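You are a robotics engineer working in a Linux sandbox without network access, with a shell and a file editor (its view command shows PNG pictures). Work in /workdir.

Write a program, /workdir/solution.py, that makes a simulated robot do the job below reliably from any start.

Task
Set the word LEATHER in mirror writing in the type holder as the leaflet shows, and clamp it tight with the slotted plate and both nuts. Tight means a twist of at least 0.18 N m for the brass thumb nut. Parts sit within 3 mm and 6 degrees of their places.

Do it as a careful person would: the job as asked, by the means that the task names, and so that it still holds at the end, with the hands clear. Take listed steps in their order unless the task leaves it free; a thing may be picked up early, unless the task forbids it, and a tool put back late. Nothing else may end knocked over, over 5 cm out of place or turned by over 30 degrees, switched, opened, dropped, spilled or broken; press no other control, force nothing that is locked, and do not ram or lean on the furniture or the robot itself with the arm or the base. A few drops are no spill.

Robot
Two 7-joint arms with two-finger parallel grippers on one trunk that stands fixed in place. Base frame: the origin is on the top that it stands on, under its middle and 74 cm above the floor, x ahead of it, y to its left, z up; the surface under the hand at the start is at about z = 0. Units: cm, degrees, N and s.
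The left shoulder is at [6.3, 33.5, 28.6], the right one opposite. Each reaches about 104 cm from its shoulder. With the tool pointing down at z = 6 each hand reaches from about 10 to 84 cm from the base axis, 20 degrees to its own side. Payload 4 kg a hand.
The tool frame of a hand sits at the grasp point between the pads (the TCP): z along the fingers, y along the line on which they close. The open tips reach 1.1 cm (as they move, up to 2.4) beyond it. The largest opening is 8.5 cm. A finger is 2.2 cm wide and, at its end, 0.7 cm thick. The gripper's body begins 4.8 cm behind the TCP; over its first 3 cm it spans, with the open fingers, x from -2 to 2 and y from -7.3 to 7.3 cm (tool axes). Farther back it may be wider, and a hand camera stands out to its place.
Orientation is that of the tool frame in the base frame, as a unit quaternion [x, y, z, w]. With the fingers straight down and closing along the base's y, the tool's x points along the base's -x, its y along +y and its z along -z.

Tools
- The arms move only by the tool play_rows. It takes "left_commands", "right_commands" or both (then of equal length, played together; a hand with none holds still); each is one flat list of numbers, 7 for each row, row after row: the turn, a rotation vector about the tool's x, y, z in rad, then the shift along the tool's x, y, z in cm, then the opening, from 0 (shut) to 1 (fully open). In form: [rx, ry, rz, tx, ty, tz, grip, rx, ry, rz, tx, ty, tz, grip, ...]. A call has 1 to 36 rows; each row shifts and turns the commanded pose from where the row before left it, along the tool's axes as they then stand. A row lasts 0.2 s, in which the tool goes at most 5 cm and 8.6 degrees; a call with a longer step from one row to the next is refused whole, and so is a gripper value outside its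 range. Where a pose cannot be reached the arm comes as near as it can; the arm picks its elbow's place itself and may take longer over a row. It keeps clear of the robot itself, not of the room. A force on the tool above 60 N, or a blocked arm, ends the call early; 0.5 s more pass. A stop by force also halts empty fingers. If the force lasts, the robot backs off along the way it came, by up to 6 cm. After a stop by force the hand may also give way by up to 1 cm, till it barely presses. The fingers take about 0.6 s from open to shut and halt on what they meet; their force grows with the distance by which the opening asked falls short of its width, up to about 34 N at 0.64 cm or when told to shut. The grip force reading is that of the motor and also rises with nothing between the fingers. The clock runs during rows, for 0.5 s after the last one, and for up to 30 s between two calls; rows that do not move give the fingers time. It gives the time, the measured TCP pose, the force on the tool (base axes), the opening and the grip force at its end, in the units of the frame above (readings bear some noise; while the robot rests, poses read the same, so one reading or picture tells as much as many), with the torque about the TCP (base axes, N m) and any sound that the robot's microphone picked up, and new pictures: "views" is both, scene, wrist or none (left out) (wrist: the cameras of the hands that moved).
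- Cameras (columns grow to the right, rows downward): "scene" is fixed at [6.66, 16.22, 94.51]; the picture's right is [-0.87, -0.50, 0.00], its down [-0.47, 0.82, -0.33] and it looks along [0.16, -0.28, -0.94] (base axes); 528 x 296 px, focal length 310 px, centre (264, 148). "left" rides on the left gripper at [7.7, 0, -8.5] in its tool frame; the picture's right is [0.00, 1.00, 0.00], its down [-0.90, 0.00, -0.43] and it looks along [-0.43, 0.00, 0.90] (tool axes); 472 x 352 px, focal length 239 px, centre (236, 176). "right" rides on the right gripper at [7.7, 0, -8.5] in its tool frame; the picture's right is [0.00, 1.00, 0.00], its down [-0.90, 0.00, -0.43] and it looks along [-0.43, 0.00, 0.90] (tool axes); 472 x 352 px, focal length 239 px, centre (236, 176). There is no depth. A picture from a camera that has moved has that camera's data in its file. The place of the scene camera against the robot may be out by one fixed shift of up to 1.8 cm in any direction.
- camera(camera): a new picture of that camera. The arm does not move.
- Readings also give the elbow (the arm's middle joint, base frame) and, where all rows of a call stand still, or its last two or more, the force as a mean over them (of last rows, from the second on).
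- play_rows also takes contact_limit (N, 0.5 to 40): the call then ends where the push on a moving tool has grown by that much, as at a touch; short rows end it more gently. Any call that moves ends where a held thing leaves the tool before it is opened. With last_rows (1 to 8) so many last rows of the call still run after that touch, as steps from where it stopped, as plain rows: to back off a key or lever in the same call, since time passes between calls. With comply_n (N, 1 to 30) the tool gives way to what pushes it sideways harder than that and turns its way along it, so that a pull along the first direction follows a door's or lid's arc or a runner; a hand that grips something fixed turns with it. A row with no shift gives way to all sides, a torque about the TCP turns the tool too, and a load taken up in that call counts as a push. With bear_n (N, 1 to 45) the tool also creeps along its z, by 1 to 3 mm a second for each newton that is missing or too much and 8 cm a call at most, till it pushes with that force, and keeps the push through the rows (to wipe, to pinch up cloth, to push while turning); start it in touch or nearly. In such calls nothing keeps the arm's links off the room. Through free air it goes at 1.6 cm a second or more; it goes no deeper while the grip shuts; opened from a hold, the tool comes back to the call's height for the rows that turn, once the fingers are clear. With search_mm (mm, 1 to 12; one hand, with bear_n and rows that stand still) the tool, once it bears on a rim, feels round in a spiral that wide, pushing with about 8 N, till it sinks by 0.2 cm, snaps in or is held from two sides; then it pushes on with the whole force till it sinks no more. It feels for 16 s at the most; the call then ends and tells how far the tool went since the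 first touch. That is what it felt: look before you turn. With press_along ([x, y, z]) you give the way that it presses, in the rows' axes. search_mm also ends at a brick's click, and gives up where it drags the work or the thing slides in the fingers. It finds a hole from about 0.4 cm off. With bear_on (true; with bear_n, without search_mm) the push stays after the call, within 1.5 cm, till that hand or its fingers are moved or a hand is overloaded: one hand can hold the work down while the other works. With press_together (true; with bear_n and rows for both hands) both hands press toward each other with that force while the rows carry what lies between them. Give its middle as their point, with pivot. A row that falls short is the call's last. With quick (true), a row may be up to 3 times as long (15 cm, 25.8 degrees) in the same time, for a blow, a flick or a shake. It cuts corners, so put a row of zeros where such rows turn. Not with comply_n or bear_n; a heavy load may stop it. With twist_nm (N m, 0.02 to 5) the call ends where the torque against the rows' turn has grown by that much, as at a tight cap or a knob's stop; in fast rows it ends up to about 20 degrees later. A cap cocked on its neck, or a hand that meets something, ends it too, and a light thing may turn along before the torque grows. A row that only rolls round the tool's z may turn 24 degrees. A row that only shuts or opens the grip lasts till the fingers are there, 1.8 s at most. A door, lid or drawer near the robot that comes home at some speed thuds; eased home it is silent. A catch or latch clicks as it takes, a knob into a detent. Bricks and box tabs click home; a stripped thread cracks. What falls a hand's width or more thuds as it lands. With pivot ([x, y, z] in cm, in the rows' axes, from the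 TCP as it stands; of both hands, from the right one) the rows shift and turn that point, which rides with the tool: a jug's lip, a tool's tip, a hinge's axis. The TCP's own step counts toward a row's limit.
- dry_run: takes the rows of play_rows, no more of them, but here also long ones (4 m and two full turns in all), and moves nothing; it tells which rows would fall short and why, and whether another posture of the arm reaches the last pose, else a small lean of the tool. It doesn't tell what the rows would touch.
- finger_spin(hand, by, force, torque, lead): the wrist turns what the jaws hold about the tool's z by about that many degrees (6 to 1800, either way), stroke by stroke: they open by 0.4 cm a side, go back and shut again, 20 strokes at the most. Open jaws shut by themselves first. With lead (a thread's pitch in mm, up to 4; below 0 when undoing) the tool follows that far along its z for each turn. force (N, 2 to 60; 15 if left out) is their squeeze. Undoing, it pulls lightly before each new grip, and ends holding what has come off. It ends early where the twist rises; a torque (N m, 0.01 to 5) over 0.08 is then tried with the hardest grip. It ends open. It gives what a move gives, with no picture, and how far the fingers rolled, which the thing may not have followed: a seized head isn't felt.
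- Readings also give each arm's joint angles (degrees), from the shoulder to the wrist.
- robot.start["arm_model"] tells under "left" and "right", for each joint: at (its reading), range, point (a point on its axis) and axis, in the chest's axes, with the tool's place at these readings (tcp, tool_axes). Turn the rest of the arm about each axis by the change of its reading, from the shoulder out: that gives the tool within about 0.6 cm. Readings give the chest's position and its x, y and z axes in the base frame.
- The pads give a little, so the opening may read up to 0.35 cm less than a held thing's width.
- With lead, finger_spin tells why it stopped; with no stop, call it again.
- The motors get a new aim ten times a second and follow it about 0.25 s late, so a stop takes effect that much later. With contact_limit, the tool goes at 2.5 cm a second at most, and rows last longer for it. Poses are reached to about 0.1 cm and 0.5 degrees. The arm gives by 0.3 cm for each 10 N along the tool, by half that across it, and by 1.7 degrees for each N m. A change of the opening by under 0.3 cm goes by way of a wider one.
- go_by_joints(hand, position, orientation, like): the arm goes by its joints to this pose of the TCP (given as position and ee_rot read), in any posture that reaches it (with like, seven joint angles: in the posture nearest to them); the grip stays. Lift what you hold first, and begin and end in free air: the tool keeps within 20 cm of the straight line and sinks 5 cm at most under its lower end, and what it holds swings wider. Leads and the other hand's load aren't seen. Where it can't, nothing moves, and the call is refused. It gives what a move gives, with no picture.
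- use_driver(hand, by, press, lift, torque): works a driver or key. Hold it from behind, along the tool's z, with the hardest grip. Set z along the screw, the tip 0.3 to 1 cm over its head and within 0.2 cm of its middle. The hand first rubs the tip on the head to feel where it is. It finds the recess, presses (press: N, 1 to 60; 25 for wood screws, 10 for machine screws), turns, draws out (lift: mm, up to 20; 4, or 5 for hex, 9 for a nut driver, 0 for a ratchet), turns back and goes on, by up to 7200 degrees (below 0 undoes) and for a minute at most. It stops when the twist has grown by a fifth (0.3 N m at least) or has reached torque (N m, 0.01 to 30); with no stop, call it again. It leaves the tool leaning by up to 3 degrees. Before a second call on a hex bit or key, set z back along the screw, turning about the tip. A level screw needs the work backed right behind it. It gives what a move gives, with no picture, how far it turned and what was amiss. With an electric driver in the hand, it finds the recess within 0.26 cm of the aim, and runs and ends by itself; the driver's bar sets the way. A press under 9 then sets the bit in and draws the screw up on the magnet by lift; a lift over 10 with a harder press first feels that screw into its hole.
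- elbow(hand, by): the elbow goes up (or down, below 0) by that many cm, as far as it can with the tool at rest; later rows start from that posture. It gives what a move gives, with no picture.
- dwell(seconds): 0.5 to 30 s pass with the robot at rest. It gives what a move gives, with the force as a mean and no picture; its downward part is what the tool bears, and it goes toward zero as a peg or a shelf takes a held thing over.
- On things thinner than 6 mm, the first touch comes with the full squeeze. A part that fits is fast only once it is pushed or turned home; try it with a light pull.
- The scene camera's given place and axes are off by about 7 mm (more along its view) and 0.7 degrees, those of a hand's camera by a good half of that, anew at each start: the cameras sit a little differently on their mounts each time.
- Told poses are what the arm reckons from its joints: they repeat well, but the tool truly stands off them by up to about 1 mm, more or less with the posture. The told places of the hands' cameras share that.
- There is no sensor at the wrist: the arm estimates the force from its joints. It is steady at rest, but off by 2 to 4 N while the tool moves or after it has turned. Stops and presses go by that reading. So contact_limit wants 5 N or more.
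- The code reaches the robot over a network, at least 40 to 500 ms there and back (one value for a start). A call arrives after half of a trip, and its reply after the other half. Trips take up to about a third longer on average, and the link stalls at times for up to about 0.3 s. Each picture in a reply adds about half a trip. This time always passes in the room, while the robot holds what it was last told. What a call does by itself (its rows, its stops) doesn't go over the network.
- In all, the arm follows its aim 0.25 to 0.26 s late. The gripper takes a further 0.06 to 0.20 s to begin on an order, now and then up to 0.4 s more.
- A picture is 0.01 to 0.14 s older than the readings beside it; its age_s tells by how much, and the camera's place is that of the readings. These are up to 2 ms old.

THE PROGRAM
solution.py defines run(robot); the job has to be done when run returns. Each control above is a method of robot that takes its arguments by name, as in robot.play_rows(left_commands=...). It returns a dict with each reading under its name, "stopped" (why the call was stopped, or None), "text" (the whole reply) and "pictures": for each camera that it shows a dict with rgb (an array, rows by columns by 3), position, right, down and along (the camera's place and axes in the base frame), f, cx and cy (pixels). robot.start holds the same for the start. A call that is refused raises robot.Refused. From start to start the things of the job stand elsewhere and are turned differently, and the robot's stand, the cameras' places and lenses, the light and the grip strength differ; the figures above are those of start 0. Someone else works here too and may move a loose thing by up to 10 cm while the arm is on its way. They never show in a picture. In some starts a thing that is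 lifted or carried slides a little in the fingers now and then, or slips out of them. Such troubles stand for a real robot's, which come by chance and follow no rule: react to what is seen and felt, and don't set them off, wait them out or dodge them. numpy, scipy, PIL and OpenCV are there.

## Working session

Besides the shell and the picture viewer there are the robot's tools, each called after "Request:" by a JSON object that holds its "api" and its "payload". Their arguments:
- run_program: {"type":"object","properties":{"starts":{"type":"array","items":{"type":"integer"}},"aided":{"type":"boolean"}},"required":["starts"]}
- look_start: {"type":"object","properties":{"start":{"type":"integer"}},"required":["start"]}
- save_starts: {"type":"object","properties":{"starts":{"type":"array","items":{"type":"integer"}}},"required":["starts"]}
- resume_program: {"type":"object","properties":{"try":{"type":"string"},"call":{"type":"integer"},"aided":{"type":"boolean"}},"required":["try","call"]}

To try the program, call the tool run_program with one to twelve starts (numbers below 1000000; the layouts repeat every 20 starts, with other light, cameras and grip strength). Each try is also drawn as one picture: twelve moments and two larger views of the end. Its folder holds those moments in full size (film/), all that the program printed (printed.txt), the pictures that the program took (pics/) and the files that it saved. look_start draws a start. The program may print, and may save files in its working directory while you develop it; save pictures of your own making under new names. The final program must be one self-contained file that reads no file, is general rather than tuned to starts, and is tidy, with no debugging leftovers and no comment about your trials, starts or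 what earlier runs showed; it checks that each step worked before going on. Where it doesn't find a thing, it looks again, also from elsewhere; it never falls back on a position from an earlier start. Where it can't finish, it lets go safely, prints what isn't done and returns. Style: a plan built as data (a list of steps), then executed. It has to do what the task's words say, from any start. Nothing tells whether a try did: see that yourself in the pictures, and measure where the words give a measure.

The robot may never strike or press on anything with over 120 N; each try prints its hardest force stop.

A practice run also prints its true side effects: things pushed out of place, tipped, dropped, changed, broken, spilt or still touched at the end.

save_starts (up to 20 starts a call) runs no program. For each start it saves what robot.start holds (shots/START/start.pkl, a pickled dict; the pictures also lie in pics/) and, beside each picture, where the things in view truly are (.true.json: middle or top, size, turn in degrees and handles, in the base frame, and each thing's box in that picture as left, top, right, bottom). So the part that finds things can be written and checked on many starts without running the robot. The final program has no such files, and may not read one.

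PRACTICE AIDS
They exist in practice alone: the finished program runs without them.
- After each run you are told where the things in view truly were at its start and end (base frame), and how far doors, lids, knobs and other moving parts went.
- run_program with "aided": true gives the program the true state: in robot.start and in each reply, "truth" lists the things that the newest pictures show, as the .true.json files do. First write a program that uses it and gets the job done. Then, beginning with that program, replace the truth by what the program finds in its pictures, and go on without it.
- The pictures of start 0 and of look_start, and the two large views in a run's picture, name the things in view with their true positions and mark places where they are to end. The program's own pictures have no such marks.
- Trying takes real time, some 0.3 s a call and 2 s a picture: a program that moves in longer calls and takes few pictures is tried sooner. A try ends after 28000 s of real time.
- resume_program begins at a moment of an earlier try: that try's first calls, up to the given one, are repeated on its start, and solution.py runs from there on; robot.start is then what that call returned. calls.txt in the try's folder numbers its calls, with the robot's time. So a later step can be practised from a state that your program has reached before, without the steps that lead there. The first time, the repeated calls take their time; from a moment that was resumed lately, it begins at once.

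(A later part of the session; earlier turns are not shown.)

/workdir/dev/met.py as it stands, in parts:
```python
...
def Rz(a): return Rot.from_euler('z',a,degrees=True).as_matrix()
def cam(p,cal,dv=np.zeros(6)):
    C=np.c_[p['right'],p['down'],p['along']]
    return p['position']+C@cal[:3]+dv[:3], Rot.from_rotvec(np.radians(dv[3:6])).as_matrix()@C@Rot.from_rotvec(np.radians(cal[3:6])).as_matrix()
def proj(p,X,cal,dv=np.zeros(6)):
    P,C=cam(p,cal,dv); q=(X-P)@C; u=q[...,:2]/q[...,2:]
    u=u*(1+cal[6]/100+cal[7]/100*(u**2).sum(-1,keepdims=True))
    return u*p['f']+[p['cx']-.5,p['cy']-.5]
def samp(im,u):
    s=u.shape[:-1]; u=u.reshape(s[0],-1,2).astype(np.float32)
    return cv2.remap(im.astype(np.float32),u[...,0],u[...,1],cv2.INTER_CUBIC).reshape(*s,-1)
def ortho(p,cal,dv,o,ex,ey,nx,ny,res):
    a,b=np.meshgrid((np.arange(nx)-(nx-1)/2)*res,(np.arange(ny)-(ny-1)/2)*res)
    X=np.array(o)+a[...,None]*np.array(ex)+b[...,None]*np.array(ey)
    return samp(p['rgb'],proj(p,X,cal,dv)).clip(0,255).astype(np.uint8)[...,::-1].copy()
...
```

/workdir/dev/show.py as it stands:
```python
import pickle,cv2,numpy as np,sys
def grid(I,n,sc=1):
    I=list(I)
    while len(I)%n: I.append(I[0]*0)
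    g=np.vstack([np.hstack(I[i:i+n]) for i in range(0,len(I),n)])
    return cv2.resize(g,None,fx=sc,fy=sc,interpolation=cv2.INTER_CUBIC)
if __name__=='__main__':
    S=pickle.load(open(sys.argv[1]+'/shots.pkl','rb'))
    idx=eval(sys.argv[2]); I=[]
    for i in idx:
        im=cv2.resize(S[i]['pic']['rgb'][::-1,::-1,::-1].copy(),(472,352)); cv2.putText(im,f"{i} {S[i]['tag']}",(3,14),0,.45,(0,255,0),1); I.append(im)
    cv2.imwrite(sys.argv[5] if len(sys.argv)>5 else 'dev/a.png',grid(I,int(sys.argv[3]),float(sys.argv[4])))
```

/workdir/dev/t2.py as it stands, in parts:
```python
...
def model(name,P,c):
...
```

```bash
cd /workdir && cat > dev/t3.py <<'E'
from met import *
S=pickle.load(open('runs/004_start16/shots.pkl','rb'))
cal,P,dv=pickle.load(open('dev/cal004.pkl','rb'))
O=np.array([P['ox'],P['oy'],P['oz']]); R=Rz(P['oyaw'])
for axis,mid,oth in[(0,5.0,np.linspace(-.6,.6,25)),(1,1.1,np.linspace(-3,3,80))]:
  L=[]
  for i in range(10,27):
    p=S[i]['pic']; c=R.T@(cam(p,cal,dv[i])[0]-O)
    for s in(-1,1):
        t=mid+np.linspace(-1,.6,161); X=np.zeros((161,len(oth),3)); X[...,axis]=s*t[:,None]; X[...,1-axis]=oth
        slope=(mid+.15-s*c[axis])/c[2]
        u=proj(p,X@R.T+O,cal,dv[i])
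        if (u<2).any() or (u>[469,349]).any(): continue
        v=samp(p['rgb'],u).mean((1,2)); g=np.gradient(cv2.GaussianBlur(v[None],(0,0),1.5)[0]); a=abs(g)
        L.append((slope,f"{i} {s} slope {slope:.2f} "+' '.join(f'{t[k]:.2f}({g[k]*10:.0f})' for k in range(1,160) if a[k]>a[k-1] and a[k]>=a[k+1] and a[k]>.6)))
  print(axis); print('\n'.join(l for _,l in sorted(L)))
I=[]
for i,s in[(20,1),(21,1),(21,-1),(22,-1),(26,1)]:
    p=S[i]['pic']; X=O+R@[8.6*s,0,0]; d=X-cam(p,cal,dv[i])[0]; e=np.cross(d,[0,0,1]); e/=np.linalg.norm(e); print(np.degrees(np.arctan2(-d[2],np.hypot(*d[:2]))))
    im=ortho(p,cal,dv[i],[*X[:2],3.5],e,[0,0,-1],201,401,.01); im[::50,::10]=(0,255,0); I.append(im)
for i,d in[(6,[0,-1]),(4,[1,0]),(8,[-1,0])]:
    Rt=Rz(P['tyaw']); p=S[i]['pic']; c=Rt.T@(p['position']-[P['tx'],P['ty'],0]); k=abs(c[:2]).argmax(); n=np.eye(3)[k]*np.sign(c[k])
    im=ortho(p,cal,dv[i],[P['tx'],P['ty'],1.5]+Rt@n*[.8,1.2][k],Rt@np.cross([0,0,1],n),[0,0,-1],301,401,.01); im[::50,::10]=(0,255,0); I.append(im)
cv2.imwrite('dev/a.png',np.hstack(I))
E
python3 dev/t3.py
```

```text
0
26 1 slope -1.31 5.27(15)
25 1 slope -0.44 5.20(-21) 5.29(33) 5.36(-9)
20 1 slope -0.34 5.18(-15) 5.26(66) 5.34(-12)
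22 -1 slope -0.27 5.05(-8) 5.15(7) 5.26(53) 5.34(-10)
19 1 slope -0.23 5.08(7) 5.16(-50) 5.25(66) 5.34(-11)
16 -1 slope -0.20 5.17(-25) 5.26(50) 5.34(-9)
12 1 slope 0.03 5.12(12) 5.20(-38) 5.32(56) 5.40(-18)
13 1 slope 0.09 5.00(7) 5.08(-33) 5.16(18) 5.27(36) 5.36(-8)
18 1 slope 0.10 5.06(-19) 5.13(34) 5.20(-7) 5.27(8)
15 -1 slope 0.11 4.98(11) 5.07(-72) 5.15(23) 5.26(74) 5.36(-14)
11 1 slope 0.11 4.98(15) 5.06(-87) 5.14(48) 5.26(50) 5.35(-9)
24 1 slope 0.14 5.10(-77) 5.16(99) 5.24(-11) 5.31(48) 5.36(-11)
17 -1 slope 0.16 4.97(11) 5.04(-72) 5.12(60) 5.19(-17) 5.26(64) 5.34(-15)
23 -1 slope 0.21 4.66(-6) 4.70(-7) 4.77(-8) 5.00(-28) 5.11(56) 5.19(-17)
14 1 slope 0.25 4.87(6) 4.98(-39) 5.10(46) 5.28(6)
10 -1 slope 0.25 4.60(-6) 4.88(17) 5.00(-116) 5.11(72) 5.27(119) 5.37(-26)
10 1 slope 0.28 4.85(12) 4.97(-61) 5.09(79) 5.20(-13)
14 -1 slope 0.28 4.85(14) 4.96(-74) 5.09(58) 5.26(41) 5.37(-10)
11 -1 slope 0.41 4.78(13) 4.90(-84) 5.07(69) 5.17(-7) 5.27(70) 5.38(-16)
15 1 slope 0.43 4.89(-29) 5.08(54) 5.22(-11)
13 -1 slope 0.44 4.75(9) 4.88(-47) 5.06(53) 5.26(24) 5.38(-6)
12 -1 slope 0.51 4.64(19) 4.78(-52) 4.92(-18) 5.06(69) 5.16(-19) 5.26(36) 5.38(-12)
21 1 slope 0.54 4.80(-29) 4.88(8) 4.98(-13) 5.06(85) 5.14(-17) 5.25(12)
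21 -1 slope 0.60 4.69(11) 4.77(-60) 4.85(14) 4.96(-14) 5.05(96) 5.13(-20) 5.24(32) 5.32(-8)
24 -1 slope 0.62 4.44(-8) 4.76(-44) 4.85(13) 4.91(-10) 5.06(60) 5.15(-27) 5.23(39)
17 1 slope 0.64 4.67(7) 4.75(-56) 4.83(10) 4.97(-12) 5.06(78) 5.15(-14) 5.27(16)
18 -1 slope 0.68 4.64(14) 4.72(-81) 4.81(14) 4.97(-10) 5.06(73) 5.15(-17) 5.26(44) 5.35(-8)
25 -1 slope 1.20 4.25(26) 4.38(-75) 4.51(21) 4.80(-16) 4.94(47) 5.27(29) 5.41(-10)
26 -1 slope 2.42 4.51(-11) 4.79(38) 5.08(-9)
1
21 -1 slope -0.89 1.26(-10) 1.34(38) 1.45(-8)
22 -1 slope -0.88 1.28(-11) 1.36(53) 1.44(-24)
20 -1 slope -0.87 1.37(48) 1.45(-30)
17 -1 slope -0.26 1.30(-46) 1.37(103) 1.44(-25)
19 -1 slope -0.26 1.20(11) 1.29(-60) 1.38(112) 1.45(-23)
18 -1 slope -0.26 1.20(14) 1.29(-91) 1.37(126) 1.45(-23)
14 -1 slope -0.25 1.17(19) 1.26(-83) 1.36(92)
16 -1 slope -0.25 1.21(9) 1.30(-52) 1.38(104) 1.45(-23)
15 -1 slope -0.19 1.18(11) 1.28(-69) 1.38(84) 1.48(-14)
13 -1 slope -0.16 1.17(10) 1.26(-49) 1.36(69) 1.46(-15)
10 1 slope -0.09 1.19(16) 1.27(-132) 1.36(139) 1.50(-13)
11 1 slope -0.04 1.25(-13) 1.37(31) 1.46(-6)
25 -1 slope -0.00 1.26(-65) 1.35(99) 1.49(-6)
12 -1 slope 0.00 1.22(-18) 1.38(48) 1.49(-14)
26 -1 slope 0.01 1.27(-49) 1.37(89) 1.49(-19)
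24 -1 slope 0.02 1.26(-31) 1.37(85) 1.46(-15)
12 1 slope 0.13 1.23(34) 1.36(-14)
11 -1 slope 0.17 1.05(13) 1.14(-87) 1.23(36) 1.37(70) 1.48(-12)
24 1 slope 0.17 1.13(-6) 1.23(66) 1.38(-30)
25 1 slope 0.19 1.12(-21) 1.23(54) 1.35(-18)
10 -1 slope 0.22 0.65(-6) 0.73(-7) 0.90(-8) 0.99(24) 1.08(-74) 1.26(45) 1.37(30) 1.50(-10)
26 1 slope 0.26 1.09(-28) 1.21(55) 1.35(-18)
13 1 slope 0.29 1.07(-30) 1.20(73) 1.36(-32)
15 1 slope 0.32 0.93(8) 1.05(-52) 1.18(66) 1.32(-12)
14 1 slope 0.38 0.88(15) 1.00(-47) 1.17(91) 1.36(-38) 1.46(10)
16 1 slope 0.44 0.86(11) 0.94(-38) 1.18(70) 1.27(-21)
18 1 slope 0.45 0.88(8) 0.96(-44) 1.09(-19) 1.18(119) 1.27(-12) 1.37(-51) 1.46(10)
19 1 slope 0.45 0.88(8) 0.96(-38) 1.08(-22) 1.17(104) 1.27(10) 1.36(-70) 1.44(12)
17 1 slope 0.45 0.88(15) 0.96(-53) 1.03(11) 1.08(-18) 1.16(72) 1.34(-13)
20 1 slope 1.15 0.54(-25) 0.64(10) 0.94(-24) 1.07(93) 1.36(-56) 1.50(17)
22 1 slope 1.16 0.54(-29) 0.64(11) 0.95(-13) 1.09(53) 1.23(-13) 1.37(-10)
21 1 slope 1.17 0.52(-28) 0.62(11) 0.93(-18) 1.07(80) 1.22(-18) 1.36(-40) 1.48(13)
44.71524421660728
35.956180201156904
35.16150377804114
44.31468714780854
46.65576952768357
```

View /workdir/dev/a.png

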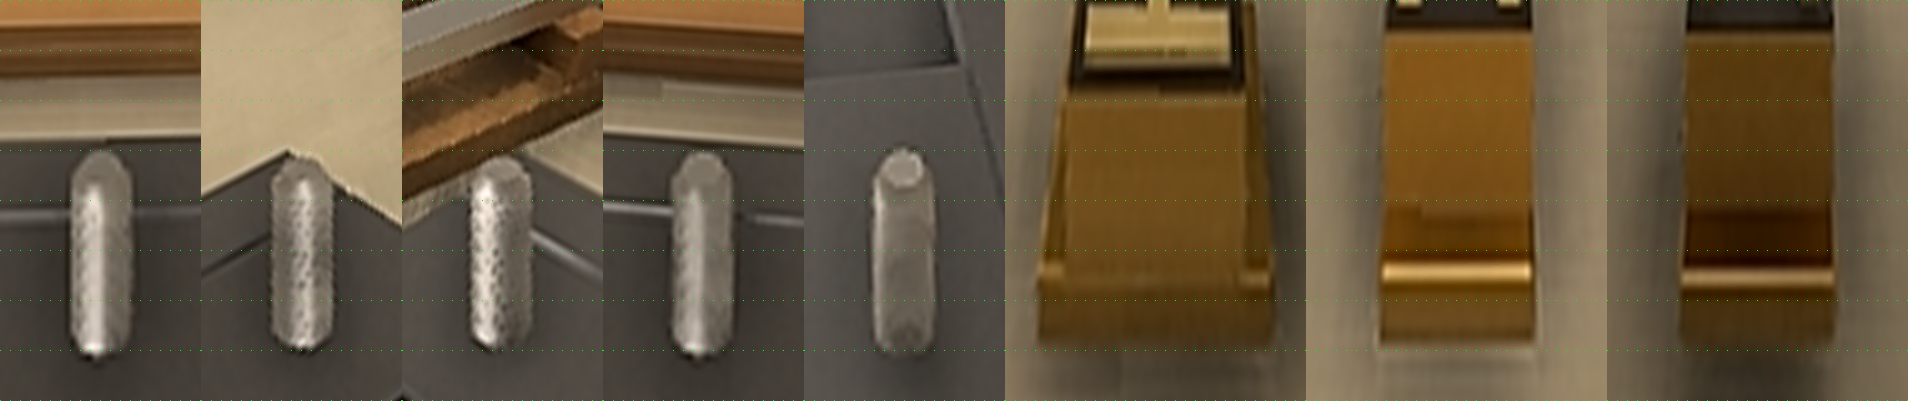

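```bash
cd /workdir && python3 -c "
import pickle
for s in range(20):
    d=pickle.load(open(f'shots/{s}/start.pkl','rb')); print(s,[round(v) for v in d['left_joint angles']],[round(v) for v in d['right_joint angles']],d['right_elbow'])
"
cat > dev/base1.py <<'E'
import numpy as np, cv2, pickle, json
from scipy.spatial.transform import Rotation as Rot
np.set_printoptions(precision=2,suppress=True,linewidth=200)
DOWN=np.diag([-1.,1,-1])
def rot(v): return Rot.from_rotvec(v,degrees=True).as_matrix()
def rotvec(R): return Rot.from_matrix(R).as_rotvec(degrees=True)
def Rz(a): return rot([0,0,a])
CAM_R=Rot.from_euler('ZYX',[90,0,-25.5],degrees=True).as_matrix(); CAM_P=np.array([7.69,0,-8.48])
def down(yaw,pitch=0): return Rz(yaw)@rot([0,-pitch,0])@DOWN
class Arm:
    def __init__(s,robot,h,shots):
        s.r=robot; s.h=h; s.shots=shots; s.grip=1.; s.last=robot.start
        s.model=robot.start['arm_model'][h]; s.foot=np.array(s.model['point'][0][:2])
        s.sync(robot.start['pictures'][h])
    def sync(s,p):
        s.R=Rot.from_matrix(np.c_[p['right'],p['down'],p['along']]@CAM_R.T).as_matrix(); s.p=p['position']-s.R@CAM_P
    def polar(s,p,R):
        d=p[:2]-s.foot; az=np.degrees(np.arctan2(d[1],d[0]))
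        ax=np.cross([0,0,-1],R[:,2]); n=np.linalg.norm(ax); tilt=ax/max(n,1e-9)*np.degrees(np.arctan2(n,-R[2,2]))
        F=rot(-tilt)@R@DOWN; yaw=np.degrees(np.arctan2(F[1,0],F[0,0]))
        return np.array([np.hypot(*d),az,p[2],(yaw-az)%360,*tilt[:2]])
    def cart(s,c):
        return np.r_[s.foot+c[0]*Rz(c[1])[:2,0],c[2]],rot([*c[4:],0])@down(c[1]+c[3])
    def roll(s):
        q7=s.last[s.h+'_joint angles'][6]
        return 180-q7 if s.h=='left' else 180+q7
    def path(s,p,R):
        a,b=s.polar(s.p,s.R),s.polar(p,R); a[3]+=360*round((s.roll()-a[3])/360)
        n=1
        while True:
            W=[s.cart(a+(b-a)*t) for t in np.linspace(0,1,n+1)]
            k=max([abs(b[3]+b[1]-a[3]-a[1])/n/8.3]+[max(np.linalg.norm(u[0]-v[0])/4.8,np.linalg.norm(rotvec(u[1].T@v[1]))/8.3) for u,v in zip(W,W[1:])])
            if k<=1: return W[1:]
            n=int(np.ceil(n*k))
    def rows(s,W):
        W=[(s.p,s.R)]+W
        return [[*np.radians(rotvec(u[1].T@v[1])),*(u[1].T@(v[0]-u[0])),s.grip] for u,v in zip(W,W[1:])]
    def go(s,p,R,tag=None,**kw):
        p=np.array(p,float)
        W=s.path(p+[0,0,.3],R)+[(p,R)]*2 if tag else s.path(p,R)
        rows=s.rows(W); h=s.h
        for i in range(0,len(rows),36):
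            r=s.r.play_rows(**{h+'_commands':[float(v) for row in rows[i:i+36] for v in row]},views='wrist' if tag and i+36>=len(rows) else 'none',**kw); s.last=r
            if r['stopped']: print('STOP',r['stopped']); break
        s.p,s.R=p,R
        if tag or r['stopped']:
            r2=r if h in r['pictures'] else s.r.camera(camera=h)
            s.sync(r2['pictures'][h]); s.shots.append(dict(pic=r2['pictures'][h],tag=tag,hand=h,truth=r2.get('truth'),w=r[h+'_grip_width']))
        extra=[l for l in r['text'].split('\n') if not l.startswith(('left_','right_','time','chest')) and 'allow a turn' not in l]
        print(h,tag,p,'err',s.p-p,rotvec(s.R@R.T),'q',np.round(r[h+'_joint angles']),'elb',np.round(r[h+'_elbow']),'t',r['time'],extra)
        return r
    def fk(s,q):
        m=s.model; R=np.eye(3); t=np.zeros(3); pts=[]
        for a,pt,ax,at in zip(q,m['point'],m['axis'],m['at']):
            pt=np.array(pt); pts.append(R@pt+t); Q=rot(np.array(ax)*(a-at)); t=t+R@(pt-Q@pt); R=R@Q
        return R@m['tcp']+t+s.r.start['chest position'],R@np.array(m['tool_axes']).T
    def upright(s,p,R):
        from scipy.optimize import least_squares
        c=s.polar(p,R); sg=-1 if s.h=='left' else 1
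        def f(q):
            P,Q=s.fk(q); return np.r_[P-p,rotvec(Q@R.T),q[2]*.1]
        return least_squares(f,[sg*c[1],20,0,100,0,60,sg*(c[3]-180)]).x
E
cat dev/base1.py > solution.py; cat >> solution.py <<'E'
def run(robot):
    shots=[]; L=Arm(robot,'left',shots); R=Arm(robot,'right',shots)
    T={t['name']:t for t in robot.start['truth']}
    bx,by=T['type board']['centre'][:2]; O=np.array([round((bx-11.5)/5)*5,round((by+.5)/5)*5-.5,2.2])
    def park(a):
        sg=1 if a.h=='left' else -1
        a.go([50,30*sg,62],down(180-4*sg,-45))
    def view(a,target,yaw,tilt,dist,tag,off=-12):
        Q=down(yaw,tilt); an=np.radians(25.5+off)
        a.go(np.array(target)-Q@np.array([-np.sin(an),0,np.cos(an)])*dist-Q@CAM_P,Q,tag)
    for a in(L,R): a.go([*a.p[:2],38],a.R)
    for a,sg in sorted(((L,1),(R,-1)),key=lambda x:-abs(x[0].p[1])):
        a.go([36,18*sg,38],down(0),'over')
    for a,sg in((L,1),(R,-1)):
        p=np.array([42,16*sg,40.]); Q=down(20*sg); q=a.upright(p,Q); print('like',q)
        try:
            r=robot.go_by_joints(hand=a.h,position=list(p),orientation=list(Rot.from_matrix(Q).as_quat()),like=list(q)); a.last=r
            print('joints',r[a.h+'_joint angles'],r[a.h+'_elbow'],r['time'],r['stopped']); a.p,a.R=p,Q
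        except robot.Refused as e: print('refused',e)
    park(R)
    for a,sg in((L,1),(R,-1)):
        a.go([37,25*sg,20],down(80*sg),'survey')
        a.go([36,8*sg,20],down(70*sg),'survey')
        a.go([24,8*sg,20],down(100*sg),'survey')
        a.go([20,3*sg,20],down(160*sg,10),'survey')
        for yaw,tilt,dist in((200,0,22),(130,20,19),(70,0,16),(20,0,26),(-20,20,18)):
            view(a,O,yaw*sg,tilt,dist,'holder')
        for g in(.5,.2): a.grip=g; a.go(a.p,a.R); a.go(a.p,a.R,'fingers')
        a.grip=1
        park(a)
    r=robot.camera(camera='scene'); shots.append(dict(pic=r['pictures']['scene'],tag='scene',hand='scene',truth=r['truth']))
    pickle.dump(shots,open('shots.pkl','wb'))
E
```

```text
0 [33, 43, -9, 46, 6, 91, 141] [-101, -30, -63, 113, -26, 83, -135] [9.11, -11.9, 64.89]
1 [18, 23, -22, 77, 8, 82, 141] [-128, -47, -76, 97, -45, 95, -127] [24.19, -7.79, 57.01]
2 [-33, 42, -74, 81, 40, 86, 140] [1, 23, -38, 91, 15, 71, 139] [22.07, -33.38, 67.49]
3 [-8, 20, -48, 82, 15, 85, 141] [-19, 14, -50, 89, 11, 82, 148] [15.22, -36.9, 69.51]
4 [25, 11, -16, 86, 3, 83, 139] [-35, 24, -57, 95, 21, 73, 154] [19.21, -43.11, 67.3]
5 [37, 27, 0, 62, 0, 91, 143] [-106, -34, -68, 116, -32, 80, -131] [11.8, -9.51, 62.99]
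6 [31, 41, -8, 48, 5, 91, 143] [-106, -33, -68, 118, -31, 77, -131] [11.51, -10.38, 63.72]
7 [23, 13, -20, 86, 4, 82, 137] [20, 6, 27, 98, -3, 76, -172] [10.81, -31.91, 70.41]
8 [26, 13, -17, 86, 4, 81, 137] [-128, -42, -75, 101, -41, 92, -124] [23.1, -9.68, 59.21]
9 [-21, 18, -58, 88, 16, 82, 142] [-23, 8, -43, 96, 5, 79, 159] [10.58, -35.7, 70.3]
10 [19, 12, 53, 98, -10, 75, -144] [49, 24, -1, 73, 0, 83, 131] [17.6, -20.61, 67.09]
11 [-4, 20, -37, 97, 13, 67, 143] [-12, 18, -46, 93, 13, 74, 144] [18.1, -36.4, 68.79]
12 [-52, 25, -80, 87, 25, 89, 153] [0, 20, -36, 89, 12, 74, 142] [20.3, -33.61, 68.18]
13 [-2, 22, -40, 94, 15, 70, 140] [51, 23, 66, 102, -22, 70, -159] [17.51, -20.18, 67.01]
14 [-5, 13, -34, 87, 7, 82, 151] [-19, 13, -45, 98, 10, 73, 152] [14.19, -36.6, 69.71]
15 [13, 35, -26, 67, 15, 81, 142] [-129, -40, -71, 93, -38, 99, -125] [22.5, -10.71, 60.17]
16 [-5, 16, -37, 89, 10, 78, 147] [-12, 19, -47, 95, 15, 72, 143] [19.01, -36.49, 68.41]
17 [44, 30, 7, 56, -3, 94, 142] [-102, -31, -61, 116, -27, 81, -130] [9.9, -11.2, 64.39]
18 [22, 37, -19, 54, 11, 91, 143] [32, 38, 64, 80, -34, 83, -148] [28.68, -20.0, 61.6]
19 [136, -48, 82, 95, 48, 93, 125] [7, 20, -31, 79, 10, 84, 143] [19.81, -32.0, 68.3]
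```

Request:
{"api": "run_program", "payload": {"starts": [0,4,7], "aided": true}}

```text
start 0: the program ran to its end; ended at 91 s after 37 calls; force stops 0; side effects: none; picture: runs/006_start0/film.png
truly, at the start (base frame, cm): letter l type middle [22.9, -25.7, 1.4], turned -76.0 degrees; letter e type middle [39.0, -25.7, 1.4], turned -81.0 degrees; letter a type middle [29.2, -11.5, 1.4], turned -95.0 degrees; letter t type middle [39.8, 21.6, 1.4], turned 116.0 degrees; letter h type middle [37.2, -16.1, 1.4], turned -32.0 degrees; letter e type middle [21.9, -11.6, 1.4], turned 95.0 degrees; letter r type middle [17.7, -22.2, 1.4], turned -138.0 degrees; slotted plate middle [25.0, 21.5, 1.7], turned 10.0 degrees; brass thumb nut middle [17.3, -15.9, 0.6], turned 64.0 degrees; brass thumb nut middle [18.4, -0.1, 0.6], turned 171.0 degrees; leaflet middle [54.8, 10.1, 13.3], turned -87.0 degrees; letter m type middle [39.2, 6.7, 2.0], turned -90.0 degrees; letter v type middle [33.8, 0.1, 2.0], turned -90.0 degrees; type board middle [36.5, 4.5, 0.5], turned -90.0 degrees
truly, at the end (base frame, cm): letter l type middle [22.9, -25.7, 1.4], turned -76.0 degrees; letter e type middle [39.0, -25.7, 1.4], turned -81.0 degrees; letter a type middle [29.2, -11.5, 1.4], turned -95.0 degrees; letter t type middle [39.8, 21.6, 1.4], turned 116.0 degrees; letter h type middle [37.2, -16.1, 1.4], turned -32.0 degrees; letter e type middle [21.9, -11.6, 1.4], turned 95.0 degrees; letter r type middle [17.7, -22.2, 1.4], turned -138.0 degrees; slotted plate middle [25.0, 21.5, 1.7], turned 10.0 degrees; brass thumb nut middle [17.3, -15.9, 0.6], turned 64.0 degrees; brass thumb nut middle [18.4, -0.1, 0.6], turned 171.0 degrees
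right survey [24. -8. 20.] err [-0.01 -0.06  0.09] [0.11 0.03 0.25] q [ 55.   8.   2. 120.  -0.  52.  26.] elb [ 10. -29.  70.] t 65.0 ['hardest press of base, trunk or arm so far: 41 N', 'stops so far: 1']
right survey [20. -3. 20.] err [ 0.04  0.1  -0.01] [-0.05  0.16 -0.16] q [ 66.  16.   8. 110. -10.  62. -32.] elb [ 11. -22.  69.] t 67.8 ['hardest press of base, trunk or arm so far: 41 N', 'stops so far: 1']
right holder [22.6   5.37 15.11] err [-0.02 -0.02  0.02] [ 0.26 -0.04  0.08] q [ 78.  25.  16. 106.  -9.  49. -77.] elb [ 10. -15.  66.] t 69.9 ['hardest press of base, trunk or arm so far: 41 N', 'stops so far: 1']
right holder [25.23  4.78 12.71] err [0.01 0.01 0.02] [-0.2  -0.16 -0.11] q [ 59.  41.  -2.  85.  -2.  74. -10.] elb [ 21. -10.  60.] t 72.8 ['hardest press of base, trunk or arm so far: 41 N', 'stops so far: 1']
right holder [26.35  0.78  9.28] err [ 0.04 -0.05 -0.03] [ 0.13  0.26 -0.07] q [ 46.  31. -17. 113.  14.  38.  38.] elb [ 21. -18.  65.] t 75.5 ['hardest press of base, trunk or arm so far: 41 N', 'stops so far: 1']
right holder [26.52  3.95 19.  ] err [-0.07  0.03  0.03] [-0.16 -0.34 -0.09] q [ 38.  26. -33. 100.  17.  58.  82.] elb [ 21. -22.  66.] t 78.1 ['hardest press of base, trunk or arm so far: 41 N', 'stops so far: 1']
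right holder [25.18  4.57 11.87] err [-0.03 -0.01 -0.02] [0.06 0.21 0.05] q [ 55.  27. -26. 120.  54.  36.  78.] elb [ 17. -18.  66.] t 80.4 ['hardest press of base, trunk or arm so far: 41 N', 'stops so far: 1']
right None [25.15  4.56 11.85] err [0. 0. 0.] [0. 0. 0.] q [ 55.  27. -26. 120.  54.  36.  78.] elb [ 17. -18.  66.] t 81.8 ['hardest press of base, trunk or arm so far: 41 N', 'stops so far: 1']
right fingers [25.15  4.56 11.85] err [0.   0.01 0.04] [ 0.02 -0.01 -0.03] q [ 55.  27. -26. 120.  54.  36.  78.] elb [ 17. -18.  66.] t 83.0 ['hardest press of base, trunk or arm so far: 41 N', 'stops so far: 1']
right None [25.16  4.57 11.89] err [0. 0. 0.] [0. 0. 0.] q [ 55.  27. -26. 120.  54.  36.  78.] elb [ 17. -18.  66.] t 84.4 ['hardest press of base, trunk or arm so far: 41 N', 'stops so far: 1']
right fingers [25.16  4.57 11.89] err [ 0.03  0.03 -0.05] [-0.    0.01 -0.  ] q [ 55.  27. -26. 120.  54.  36.  78.] elb [ 17. -18.  66.] t 85.6 ['hardest press of base, trunk or arm so far: 41 N', 'stops so far: 1']
right None [ 50. -30.  62.] err [0. 0. 0.] [0. 0. 0.] q [12. -8.  6. 72.  2. 71. -1.] elb [  0. -35.  70.] t 91.2 ['hardest press of base, trunk or arm so far: 41 N', 'stops so far: 1']

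start 4: the program ran to its end; ended at 87 s after 36 calls; force stops 0; side effects: none; picture: runs/006_start4/film.png
truly, at the start (base frame, cm): letter l type middle [13.9, -6.8, 1.4], turned 80.0 degrees; letter e type middle [23.2, -2.3, 1.4], turned 19.0 degrees; letter a type middle [49.3, 2.6, 1.4], turned -163.0 degrees; letter t type middle [33.3, -29.0, 1.4], turned 13.0 degrees; letter h type middle [32.8, -23.2, 1.4], turned -6.0 degrees; letter e type middle [32.9, 8.0, 0.7], turned 16.0 degrees; letter r type middle [33.9, 24.1, 1.4], turned 12.0 degrees; slotted plate middle [36.7, 14.2, 1.7], turned 1.0 degrees; brass thumb nut middle [21.5, -7.9, 0.6], turned 6.0 degrees; brass thumb nut middle [48.2, -20.7, 0.6], turned 145.0 degrees; letter v type middle [38.8, -9.9, 2.0], turned -90.0 degrees; leaflet middle [62.1, -6.6, 13.3], turned -89.0 degrees; plate rest middle [36.7, 14.2, 0.7], turned -89.0 degrees; type board middle [41.5, -5.5, 0.5], turned -90.0 degrees; letter m type middle [44.2, -3.3, 2.0], turned -90.0 degrees; white stiffener frame middle [34.0, 33.7, 1.5], turned 0.0 degrees
truly, at the end (base frame, cm): letter l type middle [13.9, -6.8, 1.4], turned 80.0 degrees; letter e type middle [23.2, -2.3, 1.4], turned 19.0 degrees; letter a type middle [49.3, 2.6, 1.4], turned -163.0 degrees; letter t type middle [33.3, -29.0, 1.4], turned 13.0 degrees; letter h type middle [32.8, -23.2, 1.4], turned -6.0 degrees; letter e type middle [32.9, 8.0, 0.7], turned 16.0 degrees; letter r type middle [33.9, 24.1, 1.4], turned 12.0 degrees; slotted plate middle [36.7, 14.2, 1.7], turned 1.0 degrees; brass thumb nut middle [21.5, -7.9, 0.6], turned 6.0 degrees; brass thumb nut middle [48.2, -20.7, 0.6], turned 145.0 degrees
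4.] elb [21. 18. 65.] t 41.5 []
left fingers [30.14 -5.55 11.91] err [-0.   -0.    0.01] [0.   0.02 0.03] q [ 47.  30. -29. 116.  55.  37.  84.] elb [21. 18. 65.] t 42.9 []
left None [30.14 -5.56 11.92] err [0. 0. 0.] [0. 0. 0.] q [ 47.  30. -29. 116.  55.  37.  84.] elb [21. 18. 65.] t 44.4 []
left fingers [30.14 -5.56 11.92] err [ 0.02 -0.01 -0.03] [ 0.   -0.    0.01] q [ 47.  30. -29. 116.  55.  37.  84.] elb [21. 18. 65.] t 45.7 []
left None [50. 30. 62.] err [0. 0. 0.] [0. 0. 0.] q [ 6. -8.  2. 73.  0. 71.  0.] elb [-0. 34. 70.] t 51.4 []
right survey [ 37. -25.  20.] err [ 0.01  0.14 -0.09] [0.05 0.18 0.01] q [ 23.  10.  11. 118.  -2.  53.  89.] elb [ 13. -31.  70.] t 55.1 []
right survey [36. -8. 20.] err [ 0.06  0.1  -0.  ] [-0.12 -0.31  0.08] q [ 40.  18.   1. 106.   0.  56.  70.] elb [ 16. -25.  69.] t 57.2 []
right survey [24. -8. 20.] err [-0.02 -0.1   0.09] [ 0.05  0.2  -0.25] q [ 54.   8.   0. 120.  -0.  52.  26.] elb [ 10. -29.  70.] t 59.3 []
right survey [20. -3. 20.] err [-0.05 -0.01 -0.  ] [ 0.14 -0.04  0.17] q [ 65.  16.   8. 110.  -9.  62. -32.] elb [ 11. -23.  69.] t 62.1 []
right holder [27.6  -4.63 15.11] err [ 0.02  0.03 -0.05] [-0.16 -0.12 -0.06] q [ 67.  19.  18. 117.  -8.  45. -64.] elb [ 12. -20.  68.] t 64.4 []
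right holder [30.23 -5.22 12.71] err [-0.01 -0.03  0.01] [0.17 0.09 0.13] q [50. 35.  1. 98. -0. 67.  2.] elb [ 22. -15.  63.] t 67.5 []
right holder [31.35 -9.22  9.28] err [0.02 0.03 0.04] [-0.31  0.25 -0.21] q [ 31.  26. -15. 122.  12.  34.  55.] elb [ 22. -24.  66.] t 70.4 []
right holder [31.52 -6.05 19.  ] err [-0.07 -0.04 -0.01] [ 0.27 -0.04 -0.08] q [ 22.  19. -32. 110.  12.  54. 101.] elb [ 19. -29.  68.] t 73.2 []
right holder [30.18 -5.43 11.87] err [0.   0.01 0.03] [-0.09 -0.07  0.02] q [ 46.  19. -16. 133.  56.  22.  88.] elb [ 16. -24.  69.] t 75.7 []
right None [30.18 -5.42 11.9 ] err [0. 0. 0.] [0. 0. 0.] q [ 46.  19. -16. 133.  56.  22.  88.] elb [ 16. -24.  69.] t 77.2 []
right fingers [30.18 -5.42 11.9 ] err [ 0.03 -0.   -0.04] [ 0.01  0.01 -0.03] q [ 46.  19. -16. 134.  56.  22.  88.] elb [ 16. -24.  68.] t 78.5 []
right None [30.21 -5.43 11.86] err [0. 0. 0.] [0. 0. 0.] q [ 46.  19. -16. 134.  56.  22.  88.] elb [ 16. -24.  68.] t 79.8 []
right fingers [30.21 -5.43 11.86] err [ 0.01 -0.02  0.01] [-0.01  0.01  0.01] q [ 46.  19. -16. 134.  56.  22.  88.] elb [ 16. -24.  68.] t 81.1 []
right None [ 50. -30.  62.] err [0. 0. 0.] [0. 0. 0.] q [ 6. -8.  2. 73. -0. 71.  0.] elb [ -0. -34.  70.] t 86.8 []

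start 7: the program ran to its end; ended at 90 s after 37 calls; force stops 0; side effects: none; picture: runs/006_start7/film.png
truly, at the start (base frame, cm): letter l type middle [29.0, -16.5, 1.4], turned -132.0 degrees; letter e type middle [37.3, 30.7, 1.4], turned -138.0 degrees; letter a type middle [12.8, 1.7, 1.4], turned -11.0 degrees; letter t type middle [27.7, -11.8, 1.4], turned -40.0 degrees; letter h type middle [37.4, -11.8, 1.4], turned -54.0 degrees; letter e type middle [38.5, 17.8, 1.4], turned 9.0 degrees; letter r type middle [11.8, 7.4, 1.4], turned 90.0 degrees; slotted plate middle [25.6, 21.3, 1.7], turned -10.0 degrees; brass thumb nut middle [12.8, -12.8, 0.6], turned -8.0 degrees; brass thumb nut middle [3.6, -10.6, 0.6], turned -4.0 degrees; leaflet middle [50.9, 4.5, 13.3], turned -90.0 degrees; letter m type middle [34.2, 6.7, 2.0], turned -90.0 degrees; letter v type middle [28.8, 0.1, 2.0], turned -90.0 degrees; type board middle [31.5, 4.5, 0.5], turned -90.0 degrees; plate rest middle [25.6, 21.3, 0.7], turned -100.0 degrees
truly, at the end (base frame, cm): letter l type middle [29.0, -16.5, 1.4], turned -132.0 degrees; letter e type middle [37.3, 30.7, 1.4], turned -138.0 degrees; letter a type middle [12.8, 1.7, 1.4], turned -11.0 degrees; letter t type middle [27.7, -11.8, 1.4], turned -40.0 degrees; letter h type middle [37.4, -11.8, 1.4], turned -54.0 degrees; letter e type middle [38.5, 17.8, 1.4], turned 9.0 degrees; letter r type middle [11.8, 7.4, 1.4], turned 90.0 degrees; slotted plate middle [25.6, 21.3, 1.7], turned -10.0 degrees; brass thumb nut middle [12.8, -12.8, 0.6], turned -8.0 degrees; brass thumb nut middle [3.6, -10.6, 0.6], turned -4.0 degrees
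2. 23. 69.] t 46.2 []
left fingers [20.1   4.43 11.87] err [ 0.02  0.01 -0.04] [-0.01  0.01 -0.03] q [ 61.  18. -23. 137.  58.  29.  66.] elb [13. 22. 69.] t 47.4 []
left None [20.12  4.44 11.83] err [0. 0. 0.] [0. 0. 0.] q [ 61.  17. -24. 137.  57.  29.  66.] elb [12. 23. 69.] t 48.5 []
left fingers [20.12  4.44 11.83] err [-0.02  0.02  0.05] [0.01 0.   0.  ] q [ 61.  17. -24. 137.  58.  29.  66.] elb [13. 22. 69.] t 49.8 []
left None [50. 30. 62.] err [0. 0. 0.] [0. 0. 0.] q [14. -9.  8. 72.  2. 71. -2.] elb [ 0. 35. 70.] t 55.3 []
right survey [ 37. -25.  20.] err [-0.08 -0.03 -0.08] [-0.02  0.16 -0.04] q [ 20.  10.   7. 118.  -2.  53.  87.] elb [ 13. -31.  70.] t 58.9 []
right survey [36. -8. 20.] err [0.04 0.02 0.05] [ 0.16 -0.15  0.12] q [ 40.  18.   1. 106.  -0.  56.  71.] elb [ 16. -25.  69.] t 60.9 []
right survey [24. -8. 20.] err [ 0.02 -0.02 -0.02] [ 0.05  0.17 -0.12] q [ 58.   8.   5. 120.  -1.  52.  27.] elb [ 10. -28.  70.] t 62.8 []
right survey [20. -3. 20.] err [0.03 0.01 0.02] [-0.2  -0.28 -0.25] q [ 67.  16.  10. 110. -10.  62. -33.] elb [ 11. -22.  69.] t 65.5 []
right holder [17.6   5.37 15.11] err [-0.11 -0.01 -0.03] [-0.09  0.18  0.25] q [ 86.  24.  18. 109. -10.  49. -83.] elb [  8. -16.  67.] t 67.6 []
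right holder [20.23  4.78 12.71] err [ 0.08 -0.03  0.05] [ 0.26 -0.19 -0.08] q [ 64.  38.  -3.  91.  -4.  70. -14.] elb [ 18. -10.  62.] t 70.5 []
right holder [21.35  0.78  9.28] err [-0.05  0.03 -0.03] [-0.1   0.11  0.11] q [ 54.  28. -16. 117.  12.  36.  32.] elb [ 18. -17.  66.] t 73.2 []
right holder [21.52  3.95 19.  ] err [-0.   -0.01  0.04] [-0.22 -0.02  0.01] q [ 43.  24. -34. 104.  16.  57.  77.] elb [ 19. -22.  67.] t 75.8 []
right holder [20.18  4.57 11.87] err [ 0.05  0.04 -0.04] [-0.01  0.04  0.05] q [ 64.  26. -25. 122.  53.  38.  71.] elb [ 15. -17.  66.] t 78.1 []
right None [20.23  4.6  11.83] err [0. 0. 0.] [0. 0. 0.] q [ 63.  26. -25. 122.  53.  38.  71.] elb [ 15. -17.  66.] t 79.9 []
right fingers [20.23  4.6  11.83] err [0.   0.01 0.03] [ 0.    0.01 -0.02] q [ 63.  26. -25. 122.  53.  38.  71.] elb [ 15. -17.  66.] t 81.2 []
right None [20.23  4.61 11.86] err [0. 0. 0.] [0. 0. 0.] q [ 63.  26. -25. 122.  53.  38.  71.] elb [ 15. -17.  67.] t 82.5 []
right fingers [20.23  4.61 11.86] err [-0.02 -0.03  0.02] [ 0.01 -0.01  0.01] q [ 63.  26. -25. 122.  53.  38.  71.] elb [ 15. -17.  67.] t 83.7 []
right None [ 50. -30.  62.] err [0. 0. 0.] [0. 0. 0.] q [18. -9. 11. 73.  4. 71. -2.] elb [ -0. -36.  70.] t 89.2 []
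```

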